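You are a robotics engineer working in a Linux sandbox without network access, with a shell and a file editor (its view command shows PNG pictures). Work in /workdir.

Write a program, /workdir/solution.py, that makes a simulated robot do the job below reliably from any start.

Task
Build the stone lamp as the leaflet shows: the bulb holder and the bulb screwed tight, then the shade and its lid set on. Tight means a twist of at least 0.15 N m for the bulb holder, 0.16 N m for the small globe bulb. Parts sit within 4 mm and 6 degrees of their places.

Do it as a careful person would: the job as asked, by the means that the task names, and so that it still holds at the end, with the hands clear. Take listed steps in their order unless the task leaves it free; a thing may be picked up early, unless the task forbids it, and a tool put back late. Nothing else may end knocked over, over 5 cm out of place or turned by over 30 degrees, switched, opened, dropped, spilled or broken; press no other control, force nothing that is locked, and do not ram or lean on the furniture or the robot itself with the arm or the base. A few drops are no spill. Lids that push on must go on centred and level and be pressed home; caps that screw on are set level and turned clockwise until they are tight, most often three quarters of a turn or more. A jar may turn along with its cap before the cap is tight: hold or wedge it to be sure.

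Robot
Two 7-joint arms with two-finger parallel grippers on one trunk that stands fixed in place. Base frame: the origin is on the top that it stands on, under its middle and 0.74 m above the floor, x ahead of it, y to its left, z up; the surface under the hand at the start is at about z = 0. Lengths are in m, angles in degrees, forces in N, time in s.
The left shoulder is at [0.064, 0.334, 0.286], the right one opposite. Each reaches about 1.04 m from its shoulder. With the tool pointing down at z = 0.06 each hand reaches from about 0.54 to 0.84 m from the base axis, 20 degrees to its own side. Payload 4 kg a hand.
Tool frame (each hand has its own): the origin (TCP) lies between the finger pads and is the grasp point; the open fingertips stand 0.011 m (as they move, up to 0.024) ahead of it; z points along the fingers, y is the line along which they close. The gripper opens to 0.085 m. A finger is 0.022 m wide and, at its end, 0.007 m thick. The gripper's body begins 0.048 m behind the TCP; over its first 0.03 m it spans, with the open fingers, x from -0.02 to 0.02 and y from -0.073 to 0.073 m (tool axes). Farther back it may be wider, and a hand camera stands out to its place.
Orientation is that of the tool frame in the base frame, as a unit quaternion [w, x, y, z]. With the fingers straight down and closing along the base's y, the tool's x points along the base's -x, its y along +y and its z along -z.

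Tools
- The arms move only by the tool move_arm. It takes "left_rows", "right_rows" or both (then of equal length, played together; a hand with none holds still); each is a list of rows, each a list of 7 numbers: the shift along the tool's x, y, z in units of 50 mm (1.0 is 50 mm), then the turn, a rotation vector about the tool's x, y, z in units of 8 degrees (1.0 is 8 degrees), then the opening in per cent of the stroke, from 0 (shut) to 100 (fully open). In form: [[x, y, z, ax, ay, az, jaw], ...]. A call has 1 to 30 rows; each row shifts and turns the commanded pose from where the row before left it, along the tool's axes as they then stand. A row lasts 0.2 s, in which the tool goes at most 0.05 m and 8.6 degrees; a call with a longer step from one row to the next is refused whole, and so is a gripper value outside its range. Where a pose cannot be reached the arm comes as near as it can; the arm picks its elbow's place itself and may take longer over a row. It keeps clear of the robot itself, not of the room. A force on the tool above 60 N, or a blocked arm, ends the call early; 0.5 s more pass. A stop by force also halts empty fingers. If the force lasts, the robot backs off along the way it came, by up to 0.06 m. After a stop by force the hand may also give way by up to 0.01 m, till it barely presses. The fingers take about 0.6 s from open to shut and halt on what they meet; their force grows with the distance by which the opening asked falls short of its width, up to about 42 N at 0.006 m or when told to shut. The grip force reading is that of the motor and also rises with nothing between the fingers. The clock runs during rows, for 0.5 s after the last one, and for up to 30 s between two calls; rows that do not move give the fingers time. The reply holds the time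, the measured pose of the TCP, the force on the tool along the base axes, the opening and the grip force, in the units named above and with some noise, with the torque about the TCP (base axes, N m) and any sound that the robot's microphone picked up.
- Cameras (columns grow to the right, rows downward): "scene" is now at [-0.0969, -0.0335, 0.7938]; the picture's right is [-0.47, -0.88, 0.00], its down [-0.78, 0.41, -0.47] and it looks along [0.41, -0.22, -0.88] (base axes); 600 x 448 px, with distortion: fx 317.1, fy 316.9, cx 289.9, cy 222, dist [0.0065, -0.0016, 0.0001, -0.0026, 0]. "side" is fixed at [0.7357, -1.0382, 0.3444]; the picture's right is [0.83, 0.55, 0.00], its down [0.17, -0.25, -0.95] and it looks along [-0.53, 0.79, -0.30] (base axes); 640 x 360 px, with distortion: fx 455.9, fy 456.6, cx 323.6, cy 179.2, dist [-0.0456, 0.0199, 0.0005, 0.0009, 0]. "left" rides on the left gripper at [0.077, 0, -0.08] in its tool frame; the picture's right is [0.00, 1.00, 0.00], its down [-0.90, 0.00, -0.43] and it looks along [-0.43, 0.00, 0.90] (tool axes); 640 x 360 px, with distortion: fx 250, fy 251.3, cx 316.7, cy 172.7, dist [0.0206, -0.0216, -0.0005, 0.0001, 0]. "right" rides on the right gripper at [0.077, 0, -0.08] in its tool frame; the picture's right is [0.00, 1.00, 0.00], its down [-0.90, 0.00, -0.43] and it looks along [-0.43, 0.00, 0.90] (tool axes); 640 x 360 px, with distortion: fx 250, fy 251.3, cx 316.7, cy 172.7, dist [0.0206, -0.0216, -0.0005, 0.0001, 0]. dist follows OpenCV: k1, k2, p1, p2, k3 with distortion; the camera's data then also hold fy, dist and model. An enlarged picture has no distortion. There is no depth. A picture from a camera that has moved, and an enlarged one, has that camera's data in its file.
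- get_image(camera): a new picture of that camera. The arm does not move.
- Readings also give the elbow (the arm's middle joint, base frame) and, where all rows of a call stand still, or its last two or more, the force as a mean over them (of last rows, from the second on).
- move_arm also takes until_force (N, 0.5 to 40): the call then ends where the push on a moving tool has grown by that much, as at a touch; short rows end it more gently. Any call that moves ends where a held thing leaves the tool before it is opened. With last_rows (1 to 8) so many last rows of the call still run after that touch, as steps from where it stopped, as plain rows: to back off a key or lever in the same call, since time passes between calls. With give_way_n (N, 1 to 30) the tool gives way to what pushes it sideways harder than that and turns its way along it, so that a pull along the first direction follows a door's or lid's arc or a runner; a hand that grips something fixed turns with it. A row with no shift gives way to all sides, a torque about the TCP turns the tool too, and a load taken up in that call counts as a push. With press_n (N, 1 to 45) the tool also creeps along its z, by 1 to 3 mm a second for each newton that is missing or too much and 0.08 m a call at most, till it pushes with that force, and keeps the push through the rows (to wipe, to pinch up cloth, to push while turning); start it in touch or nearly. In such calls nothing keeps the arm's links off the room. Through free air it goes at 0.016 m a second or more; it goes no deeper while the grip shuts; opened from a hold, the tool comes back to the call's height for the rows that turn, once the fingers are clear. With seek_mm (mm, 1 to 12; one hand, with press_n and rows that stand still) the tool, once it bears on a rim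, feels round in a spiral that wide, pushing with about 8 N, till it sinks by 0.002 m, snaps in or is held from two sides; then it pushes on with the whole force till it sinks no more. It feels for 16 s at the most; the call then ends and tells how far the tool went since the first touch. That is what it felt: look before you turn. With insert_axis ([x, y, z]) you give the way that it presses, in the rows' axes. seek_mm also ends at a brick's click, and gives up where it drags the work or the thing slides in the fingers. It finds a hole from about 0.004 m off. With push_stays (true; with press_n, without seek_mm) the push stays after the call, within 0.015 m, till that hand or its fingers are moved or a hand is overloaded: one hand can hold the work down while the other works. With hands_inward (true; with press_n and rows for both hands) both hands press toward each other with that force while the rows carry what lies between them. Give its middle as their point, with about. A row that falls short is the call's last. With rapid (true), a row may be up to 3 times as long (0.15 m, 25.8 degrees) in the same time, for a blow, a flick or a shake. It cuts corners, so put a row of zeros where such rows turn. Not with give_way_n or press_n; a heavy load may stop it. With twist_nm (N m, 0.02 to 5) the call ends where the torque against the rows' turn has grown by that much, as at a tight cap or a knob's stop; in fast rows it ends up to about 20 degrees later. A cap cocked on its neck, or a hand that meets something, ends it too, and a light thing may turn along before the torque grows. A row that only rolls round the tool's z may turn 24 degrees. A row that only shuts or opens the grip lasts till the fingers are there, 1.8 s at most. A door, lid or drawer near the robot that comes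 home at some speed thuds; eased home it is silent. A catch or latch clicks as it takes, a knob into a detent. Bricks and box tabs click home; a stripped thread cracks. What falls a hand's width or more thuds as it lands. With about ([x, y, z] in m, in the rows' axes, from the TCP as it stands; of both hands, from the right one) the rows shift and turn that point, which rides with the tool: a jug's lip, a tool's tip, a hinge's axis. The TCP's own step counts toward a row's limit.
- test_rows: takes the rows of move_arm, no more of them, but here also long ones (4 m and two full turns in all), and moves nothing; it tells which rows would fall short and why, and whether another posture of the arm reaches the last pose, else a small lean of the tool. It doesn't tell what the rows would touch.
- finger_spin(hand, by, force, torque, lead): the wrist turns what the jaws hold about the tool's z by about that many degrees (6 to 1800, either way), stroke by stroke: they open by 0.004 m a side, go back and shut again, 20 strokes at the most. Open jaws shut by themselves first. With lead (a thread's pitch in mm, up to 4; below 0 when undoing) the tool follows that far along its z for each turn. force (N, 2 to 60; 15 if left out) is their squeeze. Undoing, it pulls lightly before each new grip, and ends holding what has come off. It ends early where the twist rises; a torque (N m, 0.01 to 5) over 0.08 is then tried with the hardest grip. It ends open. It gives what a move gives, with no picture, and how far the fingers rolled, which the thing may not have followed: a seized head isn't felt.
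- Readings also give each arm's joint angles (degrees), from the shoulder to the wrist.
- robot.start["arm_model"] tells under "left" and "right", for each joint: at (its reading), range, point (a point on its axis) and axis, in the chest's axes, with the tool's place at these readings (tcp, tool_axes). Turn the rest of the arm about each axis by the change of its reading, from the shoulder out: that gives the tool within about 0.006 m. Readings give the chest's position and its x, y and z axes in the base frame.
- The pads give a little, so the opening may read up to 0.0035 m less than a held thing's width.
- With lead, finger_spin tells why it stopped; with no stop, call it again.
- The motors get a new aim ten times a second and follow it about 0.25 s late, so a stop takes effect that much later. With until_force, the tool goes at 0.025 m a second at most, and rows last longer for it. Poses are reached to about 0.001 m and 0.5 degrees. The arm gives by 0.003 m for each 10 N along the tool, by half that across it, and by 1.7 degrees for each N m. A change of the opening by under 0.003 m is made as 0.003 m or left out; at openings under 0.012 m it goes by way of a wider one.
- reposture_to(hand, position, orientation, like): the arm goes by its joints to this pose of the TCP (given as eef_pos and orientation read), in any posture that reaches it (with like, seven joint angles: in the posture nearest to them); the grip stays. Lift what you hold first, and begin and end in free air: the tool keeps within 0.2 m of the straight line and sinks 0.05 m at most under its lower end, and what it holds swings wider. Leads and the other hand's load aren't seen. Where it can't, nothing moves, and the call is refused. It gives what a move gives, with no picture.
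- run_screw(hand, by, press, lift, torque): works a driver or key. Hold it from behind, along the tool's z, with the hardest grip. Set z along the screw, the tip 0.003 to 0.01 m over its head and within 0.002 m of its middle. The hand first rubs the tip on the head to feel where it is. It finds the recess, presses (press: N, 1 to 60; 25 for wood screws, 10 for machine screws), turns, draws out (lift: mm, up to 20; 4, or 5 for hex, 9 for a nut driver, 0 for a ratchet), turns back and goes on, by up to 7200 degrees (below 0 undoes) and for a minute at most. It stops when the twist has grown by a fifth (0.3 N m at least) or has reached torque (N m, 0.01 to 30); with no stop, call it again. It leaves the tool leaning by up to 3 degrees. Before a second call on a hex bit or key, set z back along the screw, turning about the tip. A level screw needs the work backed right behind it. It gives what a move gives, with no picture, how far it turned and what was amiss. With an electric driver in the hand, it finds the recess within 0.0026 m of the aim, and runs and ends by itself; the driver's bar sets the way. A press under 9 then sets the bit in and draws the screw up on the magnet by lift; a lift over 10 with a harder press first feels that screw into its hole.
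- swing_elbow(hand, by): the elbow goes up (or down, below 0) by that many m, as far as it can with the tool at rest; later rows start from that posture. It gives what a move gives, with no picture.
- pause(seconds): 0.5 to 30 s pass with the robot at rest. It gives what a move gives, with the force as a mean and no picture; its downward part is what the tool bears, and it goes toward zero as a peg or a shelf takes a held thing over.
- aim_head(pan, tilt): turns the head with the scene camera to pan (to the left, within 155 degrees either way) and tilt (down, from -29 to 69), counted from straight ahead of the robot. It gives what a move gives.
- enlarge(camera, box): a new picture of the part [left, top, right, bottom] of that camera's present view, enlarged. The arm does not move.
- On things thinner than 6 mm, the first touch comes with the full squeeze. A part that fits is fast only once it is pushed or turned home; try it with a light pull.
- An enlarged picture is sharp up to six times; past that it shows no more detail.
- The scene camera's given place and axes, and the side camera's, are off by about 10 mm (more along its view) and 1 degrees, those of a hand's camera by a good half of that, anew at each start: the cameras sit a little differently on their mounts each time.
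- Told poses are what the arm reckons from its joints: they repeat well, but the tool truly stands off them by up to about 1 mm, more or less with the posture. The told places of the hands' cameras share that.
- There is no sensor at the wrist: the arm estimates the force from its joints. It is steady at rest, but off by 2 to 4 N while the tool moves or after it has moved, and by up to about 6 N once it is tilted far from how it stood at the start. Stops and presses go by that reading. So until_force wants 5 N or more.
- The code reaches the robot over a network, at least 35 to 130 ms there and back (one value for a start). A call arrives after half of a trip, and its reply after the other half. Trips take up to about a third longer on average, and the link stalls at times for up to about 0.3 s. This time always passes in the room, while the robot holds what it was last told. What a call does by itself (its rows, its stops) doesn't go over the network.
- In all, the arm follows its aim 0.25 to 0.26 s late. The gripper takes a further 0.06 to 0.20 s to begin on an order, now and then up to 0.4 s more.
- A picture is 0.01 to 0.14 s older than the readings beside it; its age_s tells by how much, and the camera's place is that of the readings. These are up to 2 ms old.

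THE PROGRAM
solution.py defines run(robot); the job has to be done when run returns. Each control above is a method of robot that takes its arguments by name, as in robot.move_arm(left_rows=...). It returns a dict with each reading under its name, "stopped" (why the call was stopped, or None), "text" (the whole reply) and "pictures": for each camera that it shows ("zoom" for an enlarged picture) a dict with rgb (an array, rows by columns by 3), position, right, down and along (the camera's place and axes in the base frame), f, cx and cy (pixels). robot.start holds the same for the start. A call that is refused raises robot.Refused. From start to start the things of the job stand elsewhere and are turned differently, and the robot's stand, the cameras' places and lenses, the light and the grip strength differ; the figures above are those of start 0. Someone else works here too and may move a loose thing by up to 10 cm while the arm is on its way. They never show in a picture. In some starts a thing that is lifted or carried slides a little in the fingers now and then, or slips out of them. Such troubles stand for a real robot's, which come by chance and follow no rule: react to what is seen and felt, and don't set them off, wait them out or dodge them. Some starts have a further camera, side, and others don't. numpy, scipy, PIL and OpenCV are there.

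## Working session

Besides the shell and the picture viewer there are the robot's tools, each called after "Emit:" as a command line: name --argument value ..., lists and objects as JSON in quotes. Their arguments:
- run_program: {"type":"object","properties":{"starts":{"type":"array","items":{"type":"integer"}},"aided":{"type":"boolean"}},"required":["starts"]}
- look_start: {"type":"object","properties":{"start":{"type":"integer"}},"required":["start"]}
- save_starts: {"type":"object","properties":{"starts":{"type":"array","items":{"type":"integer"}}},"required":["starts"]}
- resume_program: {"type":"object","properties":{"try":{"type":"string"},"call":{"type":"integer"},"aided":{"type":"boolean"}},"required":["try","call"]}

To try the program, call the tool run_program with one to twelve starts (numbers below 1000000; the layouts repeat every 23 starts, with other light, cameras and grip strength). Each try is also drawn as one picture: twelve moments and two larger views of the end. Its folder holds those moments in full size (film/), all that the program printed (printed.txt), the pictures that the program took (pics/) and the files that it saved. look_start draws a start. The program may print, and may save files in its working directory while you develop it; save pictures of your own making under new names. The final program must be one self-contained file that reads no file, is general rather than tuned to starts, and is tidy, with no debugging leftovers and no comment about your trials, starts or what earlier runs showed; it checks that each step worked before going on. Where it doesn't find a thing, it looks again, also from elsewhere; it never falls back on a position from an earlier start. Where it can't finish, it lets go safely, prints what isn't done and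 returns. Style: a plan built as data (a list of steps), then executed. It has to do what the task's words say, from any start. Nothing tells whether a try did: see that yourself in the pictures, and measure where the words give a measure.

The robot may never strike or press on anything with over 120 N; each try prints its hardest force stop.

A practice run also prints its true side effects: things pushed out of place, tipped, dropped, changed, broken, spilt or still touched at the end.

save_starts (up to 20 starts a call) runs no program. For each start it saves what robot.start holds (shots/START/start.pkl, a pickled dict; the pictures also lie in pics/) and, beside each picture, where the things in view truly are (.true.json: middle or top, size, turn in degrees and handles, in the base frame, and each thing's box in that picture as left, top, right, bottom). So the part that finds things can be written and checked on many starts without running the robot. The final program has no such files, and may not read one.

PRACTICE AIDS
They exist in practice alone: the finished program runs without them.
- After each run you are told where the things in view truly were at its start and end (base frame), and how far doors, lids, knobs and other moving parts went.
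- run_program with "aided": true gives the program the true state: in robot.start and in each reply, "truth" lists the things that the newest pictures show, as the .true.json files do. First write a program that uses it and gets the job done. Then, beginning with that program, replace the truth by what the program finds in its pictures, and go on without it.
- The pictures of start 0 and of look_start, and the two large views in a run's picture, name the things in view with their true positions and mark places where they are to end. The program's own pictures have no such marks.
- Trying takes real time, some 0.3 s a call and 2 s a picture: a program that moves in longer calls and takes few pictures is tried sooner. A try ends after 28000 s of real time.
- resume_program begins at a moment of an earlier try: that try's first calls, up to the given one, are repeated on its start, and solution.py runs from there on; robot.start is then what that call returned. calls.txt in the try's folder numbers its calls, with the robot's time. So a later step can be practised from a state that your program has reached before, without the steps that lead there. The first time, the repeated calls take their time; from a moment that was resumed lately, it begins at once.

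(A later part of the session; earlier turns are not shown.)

```bash
cd /workdir && ls && wc -l src/*.py && awk 'length>120 {print FILENAME": "FNR}' src/*.py; diff -r src tmp/src_054 && echo same; cat tmp/build.sh
```

```text
__pycache__
pics
runs
shots
solution.py
src
start0
tmp
   117 src/a_geometry.py
   129 src/b_shapes.py
   217 src/c_vision.py
    59 src/d_hand.py
   144 src/e_room.py
    98 src/f_find.py
   262 src/g_arm.py
   220 src/h_survey.py
    89 src/i_scan.py
   290 src/j_plan.py
   526 src/k_job.py
  2151 total
same
#!/bin/bash
cd /workdir; cat src/[a-z]_*.py "$@" > solution.py; python -m py_compile solution.py
```

```bash
cd /workdir && cat src/a_geometry.py src/b_shapes.py src/c_vision.py
```

```text
"""Builds the stone lamp: stones and spacers onto the rod, then holder, bulb, shade and lid.

All lengths are in metres and all angles in degrees, except in the profiles (millimetres).
"""
from contextlib import suppress
from dataclasses import dataclass, field
from functools import lru_cache
from itertools import islice, product, takewhile

import cv2
import numpy as np
from scipy.spatial.transform import Rotation

UP = np.array([0.0, 0.0, 1.0])


class Trouble(Exception):
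    """A step did not work out; the message says what was seen or felt."""


class Lost(Trouble):
    """A part is not to be found anywhere."""


# ----------------------------------------------------------------------------- geometry

def unit(v):
    return v / (np.linalg.norm(v, axis=-1, keepdims=True) + 1e-12)


def turn(vector):
    return Rotation.from_rotvec(vector).as_matrix()


def rot_z(degrees):
    c, s = np.cos(np.radians(degrees)), np.sin(np.radians(degrees))
    return np.array([[c, -s, 0], [s, c, 0], [0, 0, 1]])


def rot_y(degrees):
    c, s = np.cos(np.radians(degrees)), np.sin(np.radians(degrees))
    return np.array([[c, 0, s], [0, 1, 0], [-s, 0, c]])


def angle_between(a, b):
    return float(np.degrees(np.arccos(np.clip(unit(a) @ unit(b), -1, 1))))


def heading_of(v):
    return float(np.degrees(np.arctan2(v[1], v[0])))


def upright_on(axis):
    """The smallest rotation that takes the vertical to this axis."""
    hinge = np.cross(UP, axis)
    if np.linalg.norm(hinge) < 1e-9:
        return np.eye(3) if axis[2] > 0 else rot_y(180)
    return turn(unit(hinge) * np.radians(angle_between(UP, axis)))


def direction(heading, lean):
    """The unit vector that leans from the vertical toward a compass heading."""
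    return rot_z(heading) @ rot_y(lean) @ UP


def downward(heading, lean=0.0):
    """Tool orientation: fingers down, camera toward the heading; a lean lifts the camera."""
    return rot_z(heading) @ np.diag([1.0, -1.0, -1.0]) @ rot_y(lean)


@dataclass
class Pose:
    p: np.ndarray
    R: np.ndarray = field(default_factory=lambda: np.eye(3))

    def __matmul__(self, other):
        return Pose(self.p + self.R @ other.p, self.R @ other.R)

    @property
    def axis(self):
        return self.R[:, 2]

    @property
    def tilt(self):
        return angle_between(self.axis, UP)

    def inverse(self):
        return Pose(-self.R.T @ self.p, self.R.T)

    def outward(self, points):
        return points @ self.R.T + self.p

    def inward(self, points):
        return (points - self.p) @ self.R

    def shifted(self, shift):
        return Pose(self.p + shift, self.R)

    def raised(self, height):
        return self.shifted(height * UP)

    def toward(self, other, share):
        swing = Rotation.from_matrix(self.R.T @ other.R).as_rotvec()
        return Pose(self.p + share * (other.p - self.p), self.R @ turn(share * swing))

    def gap(self, other):
        """Distance and angle to another pose."""
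        swing = Rotation.from_matrix(self.R.T @ other.R).magnitude()
        return float(np.linalg.norm(other.p - self.p)), float(np.degrees(swing))


def box_distance(points, middle, half):
    """Signed distance of points from boxes that lie along the axes."""
    q = np.abs(points - middle) - half
    return np.linalg.norm(np.maximum(q, 0), axis=-1) + np.minimum(q.max(axis=-1), 0)


# ----------------------------------------------------------------------------- the parts

class Shape:
    """A turned part. The profile lists (radius, height) counter-clockwise from the underside;
    a third entry marks a corner that shows as a line even where it is no outline. The band
    (radius, from, to) is where the pads take it, or the rim if it lies head down. Lying is its
    tilt once it has fallen over, and its paint is to be seen on at least the share fill of it."""

    CELL, BORDER = 0.0001, 0.01

    def __init__(self, paint, profile, band=(0, 0, 0), lying=(), rim=(), flips=False, fill=0.7):
        self.paint, self.lying, self.flips, self.fill = paint, lying, flips, fill
        self.band, self.rim = (tuple(length / 1000 for length in lengths) for lengths in (band, rim))
        self.corners = np.array([c[:2] for c in profile], float) / 1000
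        self.sharp = np.array([len(c) > 2 for c in profile])
        self.radius, self.height = self.corners.max(axis=0)
        self.size, self.flat = float(np.hypot(2 * self.radius, self.height)), self.radius > 1.4 * self.height
        self.sides = np.roll(self.corners, -1, axis=0) - self.corners
        self.normals = unit(self.sides[:, ::-1] * [1, -1])
        self.extent = np.array([self.radius + self.BORDER, self.height + 2 * self.BORDER])
        solid = np.zeros((self.extent[::-1] / self.CELL + 2).astype(int), np.uint8)
        cv2.fillPoly(solid, [np.round((self.corners + [0, self.BORDER]) / self.CELL).astype(np.int32)], 1)
        outside, inside = (cv2.distanceTransform(m, cv2.DIST_L2, 5) for m in (1 - solid, solid))
        self.section = (outside - inside) * self.CELL
        self.skin = self._skin()

    def _skin(self, spacing=0.005):
        rings = []
        for corner, side in zip(self.corners, self.sides):
            for share in np.arange(0, 1, spacing / max(np.linalg.norm(side), spacing)):
                r, z = corner + share * side
                a = np.linspace(0, 2 * np.pi, max(1, int(2.4 * np.pi * r / spacing)), endpoint=False)
                rings.append(np.column_stack([r * np.cos(a), r * np.sin(a), z + 0 * a]))
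        return np.vstack(rings)

    def middle(self, pose):
        return pose.p + pose.axis * self.height / 2

    def lowest(self, pose):
        upness = pose.axis[2]
        return pose.p[2] + np.min(self.corners @ [-np.sqrt(max(0, 1 - upness ** 2)), upness])

    def highest(self, pose):
        return pose.outward(self.skin)[:, 2].max()

    def flipped(self, pose):
        return pose @ Pose(self.height * UP, rot_y(180))

    def distance(self, points):
        """Signed distance of points (in the part's frame) from the part."""
        r, z = np.hypot(points[..., 0], points[..., 1]), points[..., 2] + self.BORDER
        near_r, near_z = np.minimum(r, self.extent[0]), np.clip(z, 0, self.extent[1])
        within = self.section[(near_z / self.CELL + 0.5).astype(int), (near_r / self.CELL + 0.5).astype(int)]
        return within + np.hypot(r - near_r, z - near_z)

    def blocks(self, points, rays, length=None):
        """Whether rays from these points run through the part (its own frame)."""
        steps = np.concatenate([np.arange(0.0006, 0.005, 0.0007), np.arange(0.005, length or self.size, 0.0018)])
        return (self.distance(points[:, None] + steps[:, None] * rays[:, None]) < -0.00025).any(axis=1)

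    def lines(self, eye, spacing):
        """Points of the lines seen from the eye, the direction across each line, and which of
        the points lie on the outline against the background (all in the part's frame)."""
        far, facing = np.hypot(eye[0], eye[1]) + 1e-9, np.arctan2(eye[1], eye[0])
        radii = self.corners[:, 0]
        counts = np.where(radii > 0, np.maximum(12, 2 * np.pi * radii / spacing), 0).astype(int)
        ring = np.repeat(np.arange(len(counts)), counts)
        around = np.concatenate([(np.arange(n) + 0.5) * 2 * np.pi / n for n in counts if n])
        sight = np.column_stack([far * np.cos(around), np.full(len(ring), eye[2])]) - self.corners[ring]
        after, before = self.normals[ring], self.normals[ring - 1]
        shows_after, shows_before = (sight * after).sum(1) > 0, (sight * before).sum(1) > 0
        bulges = before[:, 0] * after[:, 1] > before[:, 1] * after[:, 0]
        rim = (shows_after != shows_before) & bulges
        keep = rim | (shows_after & shows_before & self.sharp[ring])
        spots, angles, rims = [self.corners[ring][keep]], [around[keep]], [rim[keep]]
        normals, slopes = [(after + before)[keep]], [np.zeros((keep.sum(), 2))]
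        for corner, side, normal in zip(self.corners, self.sides, self.normals):
            n = int(np.linalg.norm(side) / spacing)
            cosine = (corner @ normal - normal[1] * eye[2]) / (normal[0] * far + 1e-12)
            if n and normal[0] > 0 and corner[0] > 0 and abs(cosine) < 1:
                spots.append(np.tile(corner + np.outer((np.arange(n) + 0.5) / n, side), (2, 1)))
                angles.append(np.repeat([np.arccos(cosine), -np.arccos(cosine)], n))
                rims.append(np.ones(2 * n, bool))
                normals.append(np.tile(normal, (2 * n, 1)))
                slopes.append(np.tile(side, (2 * n, 1)))
        a, rim, slopes = np.concatenate(angles) + facing, np.concatenate(rims), np.vstack(slopes)

        def spun(rz):
            return np.column_stack([rz[:, 0] * np.cos(a), rz[:, 0] * np.sin(a), rz[:, 1]])

        points = spun(np.vstack(spots))
        along = np.where(slopes.any(axis=1)[:, None], spun(slopes), np.column_stack([-np.sin(a), np.cos(a), 0 * a]))
        rays = unit(eye - points)
        across = unit(np.cross(rays, along))
        across *= np.where((across * spun(np.vstack(normals))).sum(1) < 0, -1, 1)[:, None]
        seen = ~self.blocks(points, rays)
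        points, across, rays, rim = points[seen], across[seen], rays[seen], rim[seen]
        return points, across, rim & ~self.blocks(points + 0.0006 * across, -rays)


def ring(paint, radius, height, round_off, bore, chamfer):
    """A ring with rounded outer edges and a chamfered bore."""
    a = np.radians([0, 30, 60, 90])
    low = [(radius - round_off * (1 - np.sin(t)), round_off * (1 - np.cos(t))) for t in a]
    high = [(r, height - z) for r, z in low[::-1]]
    inner = [(bore + chamfer, height, 1), (bore, height - chamfer, 1), (bore, chamfer, 1), (bore + chamfer, 0, 1)]
    return Shape(paint, low + high + inner, (radius, 0.7 * round_off, height - 0.7 * round_off), (90,), flips=True)


STONES = {"green": 28.85, "red": 26.85, "blue": 24.85, "yellow": 22.85, "purple": 20.85, "white": 19.05}
SHAPES = {f"{colour} stone": ring(colour, radius, 13, 2.8, 5.4, 0.6) for colour, radius in STONES.items()}
SHAPES.update({
    "spacer": ring("brass", 10.95, 9, 1.1, 5.55, 0.7),
    "holder": Shape("brass", [(5.3, 0, 1), (29.2, 0), (29.2, 3, 1), (24.8, 3), (24.8, 9.2, 1), (23.5, 10.8), (13.4, 11),
                              (13.8, 19), (13.8, 31), (13.4, 35.1), (12.4, 36.2, 1), (7, 36.2, 1), (6.0, 35.1, 1),
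                              (6.0, 20)], (13.8, 15, 35), (116, 180), rim=(29.2, 0, 3)),
    "bulb": Shape("white", [(0, 0), (2.5, 0), (5.4, 2.8), (5.4, 15, 1), (12, 19.2, 1), (12.4, 28.4, 1), (16.5, 35.5, 1),
                            (16.5, 47.6, 1), (8.7, 55.9), (0, 57.9)], (16.5, 35.5, 47.6), (75, 95)),
    "shade": Shape("amber", [(25.5, 0, 1), (28.8, 0, 1), (28.8, 5, 1), (28.8, 73, 1), (28.8, 78, 1), (25.5, 78, 1)],
                   (29, 45, 78), (90,), flips=True, fill=0.45),
    "lid": Shape("brass", [(0, 0), (23.4, 0), (25, 1.5, 1), (25, 7), (28.8, 7), (28.8, 8.8), (4, 14), (4, 16.3),
                           (7.8, 18.4), (7.8, 26.2), (6.2, 27.9, 1), (0, 27.9)],
                 (7.9, 18.4, 26.2), (140, 180), rim=(28.8, 6.5, 9.3)),
})
FOOT = Shape("brown", [(0, 0), (63, 0), (64.7, 2), (64.7, 12), (63, 14.6), (55.5, 18), (52, 23, 1), (0, 23)])
ROD = Shape("brass", [(0, 23), (20, 23), (21, 24.6), (21, 26.2), (19, 27.4), (4.9, 29.5), (4.9, 157.2), (3.9, 160, 1),
                      (0, 160)])


# ----------------------------------------------------------------------------- seeing

def ramp(x, low, high):
    return np.clip((x - low) / (high - low), 0, 1)


def tones(rgb, grey, floor=6.0):
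    """Lightness, warmth and goldenness, all counted from the board's grey. Shadows leave the
    last two nearly alone; wood is warm but not golden, brass is both."""
    r, g, b = np.moveaxis(np.log(rgb + floor) - np.log(grey + floor), -1, 0)
    return (r + g + b) / 3, r - b, g - b - 0.62 * (r - b)


def paint_share(paint, light, warm, gold):
    """How well pixels match a paint, from 0 to 1."""
    if paint in ("brass", "yellow"):
        return ramp(gold, 0.05, 0.11) * ramp(warm, 0.25, 0.5)
    if paint == "amber":
        return ramp(warm - 0.4 * light, 1.2, 1.45) * ramp(gold, -0.33, -0.25) * ramp(gold, 0.13, 0.08)
    if paint == "green":
        return ramp(gold, 0.15, 0.3) * ramp(warm, 0.25, 0.0)
    if paint == "red":
        return ramp(gold, -0.2, -0.35) * ramp(warm, 0.35, 0.6) * ramp(light, -1.5, -1.2)
    if paint == "blue":
        return ramp(warm, -0.25, -0.45) * ramp(gold, -0.22, -0.12)
    if paint == "purple":
        return ramp(gold, -0.12, -0.25) * ramp(warm, 0.2, 0.0)
    if paint == "white":
        pale = ramp(light + 2.5 * np.minimum(warm, 0.35), 0.2, 0.45)
        return pale * ramp(np.abs(gold), 0.1, 0.06) * ramp(warm + 0.35 * np.maximum(light, 0), 0.56, 0.44)
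    if paint == "brown":
        return ramp(gold, 0.0, -0.04) * ramp(warm, 0.2, 0.35) * ramp(light, 0.2, -0.1)
    return ramp(warm, 0.45, 0.2) * ramp(np.abs(gold), 0.12, 0.06)


class View:
    """One picture, with the camera's pose, and the tool and jaws that may hide things in it."""

    def __init__(self, picture, grey, mount=None, tool=None, opening=0.0):
        axes = np.column_stack([picture[key] for key in ("right", "down", "along")])
        self.told = Pose(np.array(picture["position"], float), Rotation.from_matrix(axes).as_matrix())
        self.mount = mount or Pose(np.zeros(3))
        self.f, self.centre = picture["f"], np.array([picture["cx"], picture["cy"]])
        self.rgb = cv2.GaussianBlur(np.asarray(picture["rgb"], np.float32), (0, 0), 0.8)
        self.grey, self.tool, self.opening = np.asarray(grey, np.float32), tool, opening
        self.cache = {}

    @property
    def camera(self):
        return self.told @ self.mount

    def project(self, points):
        q = self.camera.inward(points)
        return self.centre + self.f * q[..., :2] / np.maximum(q[..., 2:], 1e-3)

    def ground(self, pixel, height):
        """The point at this height that a pixel shows."""
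        ray = self.camera.R @ np.append((np.asarray(pixel) - self.centre) / self.f, 1)
        return self.camera.p + ray * (height - self.camera.p[2]) / min(ray[2], -1e-3)

    def shows(self, points, margin=0.0015):
        """Which points lie in the picture and are not behind the fingers."""
        uv = self.project(points)
        inside = ((uv > 2) & (uv < np.array(self.rgb.shape[1::-1]) - 3)).all(axis=-1)
        if self.tool is None:
            return inside
        eye = self.tool.inward(self.camera.p)
        rays = self.tool.inward(points) - eye
        rays[np.abs(rays) < 1e-9] = 1e-9
        for middle, half in zip(*finger_boxes(self.opening)):
            ends = (middle - eye - half - margin) / rays, (middle - eye + half + margin) / rays
            enter, leave = np.minimum(*ends).max(axis=-1), np.maximum(*ends).min(axis=-1)
            inside &= (enter > leave) | (enter > 1.2)
        return inside

    def sample(self, image, points):
        uv = self.project(points).astype(np.float32)
        return cv2.remap(image, uv[..., 0], uv[..., 1], cv2.INTER_LINEAR, borderMode=cv2.BORDER_REPLICATE)

    def paint(self, paint):
        if paint not in self.cache:
            self.cache[paint] = paint_share(paint, *tones(self.rgb, self.grey)).astype(np.float32)
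        return self.cache[paint]

    def layers(self, paint, pixels):
        """Tones and the paint's share as one image, smoothed for steps of so many pixels."""
        blur = int(np.log2(max(pixels, 1)) + 0.5)
        if (paint, blur) not in self.cache:
            light, warm, gold = tones(self.rgb, self.grey, 20.0)
            image = np.dstack([0.7 * light, warm, 3.5 * gold, self.paint(paint)]).astype(np.float32)
            self.cache[paint, blur] = cv2.GaussianBlur(image, (0, 0), 0.5 * 2 ** blur) if blur else image
        return self.cache[paint, blur]


def find_edges(view, paint, points, across, outline, reach):
    """For each point of a line, how far across it the picture's edge lies, and how plain it is."""
    pixel = np.median(view.camera.inward(points)[:, 2]) / view.f
    step = max(pixel * 0.8, reach / 9)
    count = max(3, int(round(reach / step)))
    steps = np.arange(-count - 1, count + 2)
    strip = view.sample(view.layers(paint, step / pixel), points[:, None] + (steps * step)[:, None] * across[:, None])
    change = strip[:, 2:] - strip[:, :-2]
    contrast = np.linalg.norm(change[..., :3], axis=-1)
    plain = contrast / (contrast + 0.1)
    plain[outline] = 0.6 * plain[outline] + 0.5 * np.clip(-2 * change[outline, :, 3], -0.5, 1)
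    inner = contrast[:, 1:-1]
    peaks = (inner >= contrast[:, :-2]) & (inner >= contrast[:, 2:])
    merit = peaks * np.maximum(plain[:, 1:-1], 0) * (1 - 0.5 * (steps[2:-2] / count) ** 2)
    rows, best = np.arange(len(points)), merit.argmax(axis=1)
    before, at, after = (contrast[rows, best + k] for k in range(3))
    fine = np.clip(0.5 * (after - before) / np.maximum(2 * at - before - after, 1e-6), -0.5, 0.5)
    return (steps[2:-2][best] + fine) * step, (peaks * np.maximum(plain[:, 1:-1], 0))[rows, best], pixel


def match(shape, pose, view, reach, spacing, hidden=None):
    """Pairs the part's lines with the picture's edges: points, directions, offsets, weights,
    which of the points are outline, and the size of a pixel."""
    points, across, outline = shape.lines(pose.inward(view.camera.p), spacing)
    points, across = pose.outward(points), across @ pose.R.T
    seen = view.shows(points)
    if hidden is not None:
        seen &= ~hidden(view, points)
    if seen.sum() < 8:
        return np.zeros((0, 3)), np.zeros((0, 3)), np.zeros(0), np.zeros(0), np.zeros(0, bool), 0.001
    points, across, outline = points[seen], across[seen], outline[seen]
    offsets, plain, pixel = find_edges(view, shape.paint, points, across, outline, reach)
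    return points, across, offsets, plain * np.where(outline, 1.0, 0.6), outline, pixel


def solve(rows, offsets, weights, reach, firm_rows, firm_offsets):
    """Robust least squares over the edges, together with some firm equations."""
    step = np.zeros(rows.shape[1])
    for width in (0.8, 0.4, 0.25):
        w = weights / (1 + ((offsets - rows @ step) / (width * reach)) ** 2) ** 2
        step = np.linalg.solve(rows.T @ (rows * w[:, None]) + firm_rows.T @ firm_rows,
                               rows.T @ (w * offsets) + firm_rows.T @ firm_offsets)
    return step


COARSE = (0.007, 0.004, 0.0025, 0.0015)
FINE = (0.002, 0.0012, 0.0008, 0.0006, 0.0006)
LEVEL = np.eye(3)[:2]
CHANCE_EDGE = 0.15


def fit(shape, pose, view, reaches, floor=None, steady=(), hidden=None, gripped=False):
    """Moves the pose till the part's lines lie on the picture's edges. With a floor, the part
    rests on that height. Its axis keeps its angles to the steady directions. A gripped part
    stays midway between the pads."""
    cosines = [(view.tool.R[:, 1], 0.0)] if gripped else [(way, pose.axis @ way) for way in steady]
    for reach in reaches:
        spacing = shape.radius / (5 if reach > 0.002 else 10)
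        points, across, offsets, weights, *_ = match(shape, pose, view, reach, spacing, hidden)
        middle, hinges = shape.middle(pose), pose.R[:, :2] / shape.radius
        rows = np.hstack([across, np.cross(points - middle, across) @ hinges])
        firm, wanted = list(np.diag([0.1, 0.1, 0.1, 0.3, 0.3])), [0.0] * 5
        if gripped:
            weight = 4.0 if reach > 0.002 else 0.5
            firm.append([*weight * view.tool.R[:, 1], 0, 0])
            wanted.append(-weight * view.tool.inward(middle)[1])
        for way, cosine in cosines:
            firm.append([0, 0, 0, *np.cross(pose.axis, way) @ hinges])
            wanted.append(cosine - pose.axis @ way)
        if floor is not None:
            firm.append([0, 0, 30, 0, 0])
            wanted.append(30 * (floor - shape.lowest(pose)))
        step = solve(rows, offsets, weights, reach, np.array(firm), np.array(wanted))
        R = turn(hinges @ step[3:]) @ pose.R
        pose = Pose(middle + step[:3] - R[:, 2] * shape.height / 2, R)
    return pose


def silhouette(shape, pose, view):
    """The pixels that the part covers."""
    a = np.linspace(0, 2 * np.pi, 32, endpoint=False)
    r, z = shape.corners.T[:, :, None]
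    rings = view.project(pose.outward(np.stack([r * np.cos(a), r * np.sin(a), z + 0 * a], axis=-1)))
    rings = np.clip(np.round(rings), -5000, 5000).astype(np.int32)
    mask = np.zeros(view.rgb.shape[:2], np.uint8)
    for pair in zip(rings, np.roll(rings, 1, axis=0)):
        cv2.fillConvexPoly(mask, cv2.convexHull(np.vstack(pair)), 1)
    return mask > 0


def agreement(shape, pose, view, hidden=None, reach=0.001):
    """How much of the part's lines lies on edges in the picture, as a share of its outline."""
    _, _, offsets, weights, outline, pixel = match(shape, pose, view, reach, shape.radius / 10, hidden)
    found = weights / (1 + (offsets / (reach / 4 + 0.6 * pixel)) ** 2)
    return float(np.sum(found - CHANCE_EDGE) / max(outline.sum(), 50))


def polish(shape, pose, view, ways, worth, **terms):
    """Fits anew from a little way off along two directions, since lines may settle on their
    neighbours' edges, and returns the pose that is worth most."""
    best = fit(shape, pose, view, FINE, **terms)
    for stride, reaches in ((0.006, COARSE[1:] + FINE), (0.003, FINE)):
        starts = [pose.shifted(stride * ways @ steps) for steps in product((-1, 0, 1), repeat=2)]
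        pose = best = max([best] + [fit(shape, start, view, reaches, **terms) for start in starts], key=worth)
    return best


def fit_in_hand(shape, place, view):
    """Where a gripped part is, which may have slid from its place between the pads."""
    def worth(pose):
        far, swing = place.gap(pose)
        return agreement(shape, pose, view) - 8 * far - 0.002 * swing

    return polish(shape, place, view, view.tool.R[:, ::2], worth, gripped=True)


def resting(shape, view, pixel, axis, floor):
    """The pose with this axis that rests on the floor and shows its middle at the pixel."""
    pose = Pose(np.zeros(3), upright_on(axis))
    rise = shape.middle(pose)[2] - shape.lowest(pose)
    return pose.shifted(view.ground(pixel, floor + rise) - shape.middle(pose))
```

```bash
cd /workdir && cat src/d_hand.py src/e_room.py src/f_find.py
```

```text
# ----------------------------------------------------------------------------- the hand's shape

STROKE = 0.085
PAD_FLANK = 0.011, (0.0014, 0.0074), (-0.0371, -0.0027)


def fingertip(opening):
    """How far the fingertips stand ahead of the TCP; the fingers swing on 57 mm links."""
    return np.sqrt(0.057 ** 2 - (opening / 2 - 0.006) ** 2) - 0.0327


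def as_boxes(spans):
    spans = np.array(spans, float)
    return (spans[:, ::2] + spans[:, 1::2]) / 2, np.abs(spans[:, 1::2] - spans[:, ::2]) / 2


def finger_boxes(opening):
    """Pads, their backs and the knuckles in the tool frame, as middles and half sizes."""
    tip, y = fingertip(opening), opening / 2
    spans = []
    for s in (1, -1):
        spans += [(-0.011, 0.011, s * y, s * (y + 0.007), tip - 0.038, tip),
                  (-0.008, 0.008, s * y, s * (y + 0.014), tip - 0.038, tip - 0.006),
                  (-0.014, 0.014, s * y, s * (y + 0.022), tip - 0.048, tip - 0.034),
                  (-0.019, 0.019, s * (y + 0.001), s * (0.044 + 0.37 * opening), tip - 0.066, tip - 0.042),
                  (-0.02, 0.02, s * 0.02, s * 0.073, -0.098, tip - 0.06)]
    return as_boxes(spans)


def box_skin(middle, half, spacing):
    ticks = [np.linspace(-1, 1, int(2 * h / spacing) + 2) for h in half]
    grid = np.array(list(product(*ticks)))
    return middle + half * grid[np.abs(grid).max(axis=1) == 1]


def with_radius(points, radius=0.0):
    return np.column_stack([points, np.full(len(points), radius)])


@lru_cache(maxsize=64)
def finger_balls(opening):
    """The fingers as small balls (x, y, z, radius) in the tool frame."""
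    pieces = zip(*finger_boxes(opening), [0.0035, 0.006, 0.007, 0.008, 0.012] * 2, [0, 0, 0.001, 0.002, 0.003] * 2)
    return np.vstack([with_radius(box_skin(middle, half, spacing), pad) for middle, half, spacing, pad in pieces])


def body_balls():
    """Palm, cameras and wrist in the same form."""
    boxes = as_boxes([(-0.02, 0.02, -0.03, 0.03, -0.1, -0.048), (-0.055, -0.03, -0.02, 0.02, -0.123, -0.083),
                      (0.065, 0.1, -0.016, 0.016, -0.115, -0.08), (0.04, 0.075, -0.012, 0.012, -0.126, -0.11),
                      (0.04, 0.085, -0.047, 0.047, -0.175, -0.135)])
    neck = [(0, 0, -h, 0.042 if h < 0.17 else 0.051) for h in np.arange(0.125, 0.34, 0.015)]
    return np.vstack([with_radius(box_skin(*box, 0.008), 0.003) for box in zip(*boxes)] + [neck])


BODY = body_balls()
CAMERA = Pose(np.array([0.077, 0.0, -0.08]), rot_y(-25.5) @ rot_z(90))


# ----------------------------------------------------------------------------- what stands where

TABLE_HALF = np.array([0.45, 0.65])
BOARD_TOP = 0.012
BOARD_HALF = np.array([0.13, 0.36])
BOARD_TRIM = 0.006
BULB_STAND = np.array([-0.06, -0.315, 0.014]), np.array([0.021, 0.021, 0.014])
BULB_IN_STAND = 0.0155
LEAFLET_HALF, LEAFLET_TOP, LEAFLET_LEAN = 0.21, 0.265, 30
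PLAIN_ENOUGH, BEYOND_DOUBT = 0.2, 0.37
LOOKALIKES = (("spacer", "holder", "lid", "yellow stone"), ("white stone", "bulb"))
ROBOT_POSTS = [([0.06, 0.33, 0.0], [0.06, 0.33, 0.29], 0.05), ([0.06, -0.33, 0.0], [0.06, -0.33, 0.29], 0.05),
               ([0.0, 0.0, 0.0], [0.0, 0.0, 0.1], 0.05), ([0.0, 0.0, 0.1], [-0.06, 0.0, 0.8], 0.04)]


@dataclass(eq=False)
class Part:
    kind: str
    pose: Pose
    score: float = 1.0

    @property
    def shape(self):
        return SHAPES[self.kind]

    @property
    def middle(self):
        return self.shape.middle(self.pose)


def lookalikes(kind):
    return next((group for group in LOOKALIKES if kind in group), (kind,))


def post_distance(points, start, end, radius):
    start, along = np.asarray(start), np.subtract(end, start)
    share = np.clip((points - start) @ along / (along @ along), 0, 1)
    return np.linalg.norm(points - start - share[..., None] * along, axis=-1) - radius


class Room:
    """The board, the leaflet behind it, the lamp with what is built on it, and the loose parts."""

    def __init__(self):
        self.board = self.leaflet = self.lamp = None
        self.parts, self.built, self.to_build = [], [], []

    def on_lamp(self, height):
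        return self.lamp.raised(height)

    def lamp_pieces(self):
        if self.lamp is None:
            return []
        return [(FOOT, self.lamp), (ROD, self.lamp)] + [(SHAPES[kind], self.on_lamp(z)) for kind, z in self.built]

    def lamp_top(self):
        return max(pose.p[2] + shape.height for shape, pose in self.lamp_pieces())

    def build(self, kind, height):
        self.built.append((kind, height))
        self.to_build.remove(kind)

    def loose(self, kind):
        return [part for part in self.parts if part.kind == kind]

    def missing(self, kind, plainer_than=0.0):
        return self.to_build.count(kind) - sum(part.score > plainer_than for part in self.loose(kind))

    def apart_from(self, kind, point):
        """The loose parts that cannot be older sightings of such a part at this point."""
        return [part for part in self.parts
                if part.kind not in lookalikes(kind) or part.shape.distance(part.pose.inward(point)) > 0.007]

    def note(self, part):
        """Takes a part just seen into the list, in place of older sightings of it. Once all of its
        kind are known beyond doubt, any weaker sightings are struck out."""
        self.parts = self.apart_from(part.kind, part.middle) + [part]
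        if self.missing(part.kind, BEYOND_DOUBT) <= 0:
            ranked = sorted(self.loose(part.kind), key=lambda other: -other.score)
            self.parts = [other for other in self.parts if other not in ranked[self.to_build.count(part.kind):]]

    def things(self, but=None):
        return self.lamp_pieces() + [(part.shape, part.pose) for part in self.parts if part is not but]

    def space_round(self, part):
        return self.thing_distance(part.middle[None], self.things(but=part))[0]

    def fell_on_lamp(self, part):
        return np.linalg.norm((part.middle - self.lamp.p)[:2]) < FOOT.radius

    def behind_rod(self, part, view):
        """Whether the part lies on the lamp, with the rod between it and the camera."""
        hidden = hidden_by([(ROD, self.lamp)])(view, part.pose.outward(part.shape.skin))
        return self.fell_on_lamp(part) and hidden.mean() > 0.2

    def board_edge(self, point):
        """How far a point lies outside the board, and the heading that leads off the board there."""
        spot = self.board.inward(point)[:2]
        over = np.abs(spot) - BOARD_HALF
        way = np.sign(spot) * (np.clip(over + 0.015, 0, None) if over.min() > -0.015 else over == over.max())
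        return float(box_distance(spot, 0, BOARD_HALF)), heading_of(self.board.R[:2, :2] @ way)

    def ground_distance(self, points):
        if self.board is None:
            return points[..., 2]
        local = self.board.inward(points)
        plate = box_distance(local, 0, np.append(BOARD_HALF + 0.0015, BOARD_TOP))
        return np.minimum(np.minimum(points[..., 2], plate), box_distance(local, *BULB_STAND))

    def fixture_distance(self, points, posts=()):
        """Distance from the leaflet and from the robot's own posts."""
        gaps = [post_distance(points, *post) for post in [*ROBOT_POSTS, *posts]]
        if self.leaflet is not None:
            x, y, z = np.moveaxis(self.leaflet.inward(points), -1, 0)
            lean = np.radians(LEAFLET_LEAN)
            out = np.stack([z * np.sin(lean) - x * np.cos(lean), np.abs(y) - LEAFLET_HALF, z - LEAFLET_TOP])
            gaps.append(np.linalg.norm(np.maximum(out, 0), axis=0) + np.minimum(out.max(axis=0), 0) - 0.002)
        return np.min(gaps, axis=0)

    def thing_distance(self, points, things, within=0.1):
        gaps = np.full(points.shape[:-1], within)
        for shape, pose in things:
            near = ((points - shape.middle(pose)) ** 2).sum(axis=-1) < (shape.size / 2 + within) ** 2
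            if near.any():
                gaps[near] = np.minimum(gaps[near], shape.distance(pose.inward(points[near])))
        return gaps


def hidden_by(things):
    """A test for points that these things hide from a camera."""
    def hidden(view, points):
        result = np.zeros(len(points), bool)
        rays = unit(view.camera.p - points)
        for shape, pose in things:
            to_thing = shape.middle(pose) - points
            ahead = (to_thing * rays).sum(axis=1)
            near = (np.linalg.norm(np.cross(to_thing, rays), axis=1) < shape.size / 2) & (ahead > -shape.size / 2)
            if near.any():
                starts = points[near] + rays[near] * np.maximum(ahead[near] - shape.size / 2, 0)[:, None]
                result[near] |= shape.blocks(pose.inward(starts), rays[near] @ pose.R)
        return result
    return hidden


# ----------------------------------------------------------------------------- telling parts apart

HIGHEST_PERCH = 0.05


def merit(shape, pose, view, hidden=None):
    """How well a part explains a picture: its lines lie on edges and its paint fills it."""
    return agreement(shape, pose, view, hidden) * (0.2 + 0.8 * min(painted(shape, pose, view) / shape.fill, 1))


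def painted(shape, pose, view, paint=None):
    """The share of the part's place in the picture that has its own paint, or the given one."""
    covered = silhouette(shape, pose, view)
    return float(view.paint(paint or shape.paint)[covered].mean()) if covered.sum() > 20 else 0.0


def stances(shape, view, spot, room, others):
    """The ways in which a part may rest near this spot: its axis and the height under it. It
    stands or lies on the board, the table or another thing, or is propped on one of them."""
    outside, heading = room.board_edge(spot)
    floors = [BOARD_TOP] * (outside < 0.015) + [0.0] * (outside > -0.015)
    props = [(heading, 0.0)] if -0.02 < outside < shape.radius + 0.015 else []
    for other, pose in others:
        aside = (spot - other.middle(pose))[:2]
        if np.linalg.norm(aside) < other.radius + shape.radius + 0.005 and other.highest(pose) < HIGHEST_PERCH:
            props += [(heading_of(aside), floor) for floor in floors]
            floors += [other.highest(pose)] if other.flat else []
    if shape is SHAPES["bulb"] and np.linalg.norm(room.board.inward(spot)[:2] - BULB_STAND[0][:2]) < 0.04:
        yield UP, BULB_IN_STAND
    stone, pose = [piece for piece in room.lamp_pieces() if piece[0].flat][-1]
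    if np.linalg.norm(view.ground(view.project(spot), stone.highest(pose)) - pose.p) < stone.radius + 0.02:
        yield UP, stone.highest(pose)
    for floor in floors:
        yield UP, floor
        for tilt, around in product(shape.lying, range(0, 180 if shape.flips else 360, 30)):
            if tilt < 180 or around == 0:
                yield direction(around, tilt), floor
    for (heading, floor), tilt in product(props, (15, 30, 45)):
        yield direction(heading, tilt), floor


def likelihood(shape, pose, floor, room, others):
    """How believable it is that a part stays as it is: standing, lying or propped."""
    skin, footing = pose.outward(shape.skin), np.append(shape.middle(pose)[:2], floor)[None]
    skin = skin[skin[:, 2] > floor + 0.0045]
    gap = min(room.thing_distance(skin, others).min(), room.ground_distance(skin).min() if floor == 0 else 1)
    if gap < -0.005 or min(room.ground_distance(footing), room.thing_distance(footing, others)) > 0.004:
        return 0.6
    if pose.tilt < 1:
        return 1.0
    propped = gap < 0.003 and pose.tilt > 10
    return 0.9 if propped or any(abs(pose.tilt - tilt) < 12 for tilt in shape.lying) else 0.7


def onto_paint(shape, pose, view):
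    """Slides a part over its floor till it sits on the middle of the paint around it."""
    paint = view.paint(shape.paint)[::4, ::4]
    pixels = 4.0 * np.stack(np.meshgrid(*map(np.arange, paint.shape[::-1])), axis=-1)
    for _ in range(3):
        covered = silhouette(shape, pose, view)[::4, ::4].astype(np.float32)
        span = 2 * int(0.25 * np.sqrt(covered.sum())) + 1
        found = paint * cv2.dilate(covered, np.ones((span, span)))
        if found.sum() < 5:
            break
        now, then = (view.ground(np.tensordot(m, pixels) / m.sum(), shape.middle(pose)[2]) for m in (covered, found))
        pose = pose.shifted(then - now)
    return pose


def identify(kinds, view, spot, room, others):
    """The part, of these kinds, that best explains the picture around a spot among other things."""
    def rated(kind, pose, floor):
        shape = SHAPES[kind]
        pose = shape.flipped(pose) if shape.flips and pose.tilt > 90 else pose
        return Part(kind, pose, likelihood(shape, pose, floor, room, others) * merit(shape, pose, view, hidden))

    trials, pixel, hidden = [], view.project(spot), hidden_by(others)
    for kind in kinds:
        shape = SHAPES[kind]
        reaches = [shape.size * share for share in (0.2, 0.12, 0.07, 0.04)]
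        rough = []
        for axis, floor in stances(shape, view, spot, room, others):
            terms = {"floor": floor, "steady": LEVEL if axis is UP else (), "hidden": hidden}
            seed = resting(shape, view, pixel, axis, floor)
            centred, steady = onto_paint(shape, seed, view), LEVEL if axis is UP else [UP]
            for pose in (fit(shape, seed, view, reaches, **terms),
                         fit(shape, centred, view, reaches[1:], floor, steady, hidden)):
                rough.append((axis is not UP, -agreement(shape, pose, view, hidden, 0.002), pose, terms))
        for _, _, pose, terms in sorted(rough, key=lambda trial: trial[:2])[:12]:
            trials.append((rated(kind, fit(shape, pose, view, FINE, **terms), terms["floor"]), terms))
    part, terms = max(trials, key=lambda trial: trial[0].score)
    if part.score > PLAIN_ENOUGH / 2:
        pose = polish(part.shape, part.pose, view, view.camera.R[:, :2],
                      lambda pose: rated(part.kind, pose, terms["floor"]).score, **terms)
        part = rated(part.kind, pose, terms["floor"])
    return part
```

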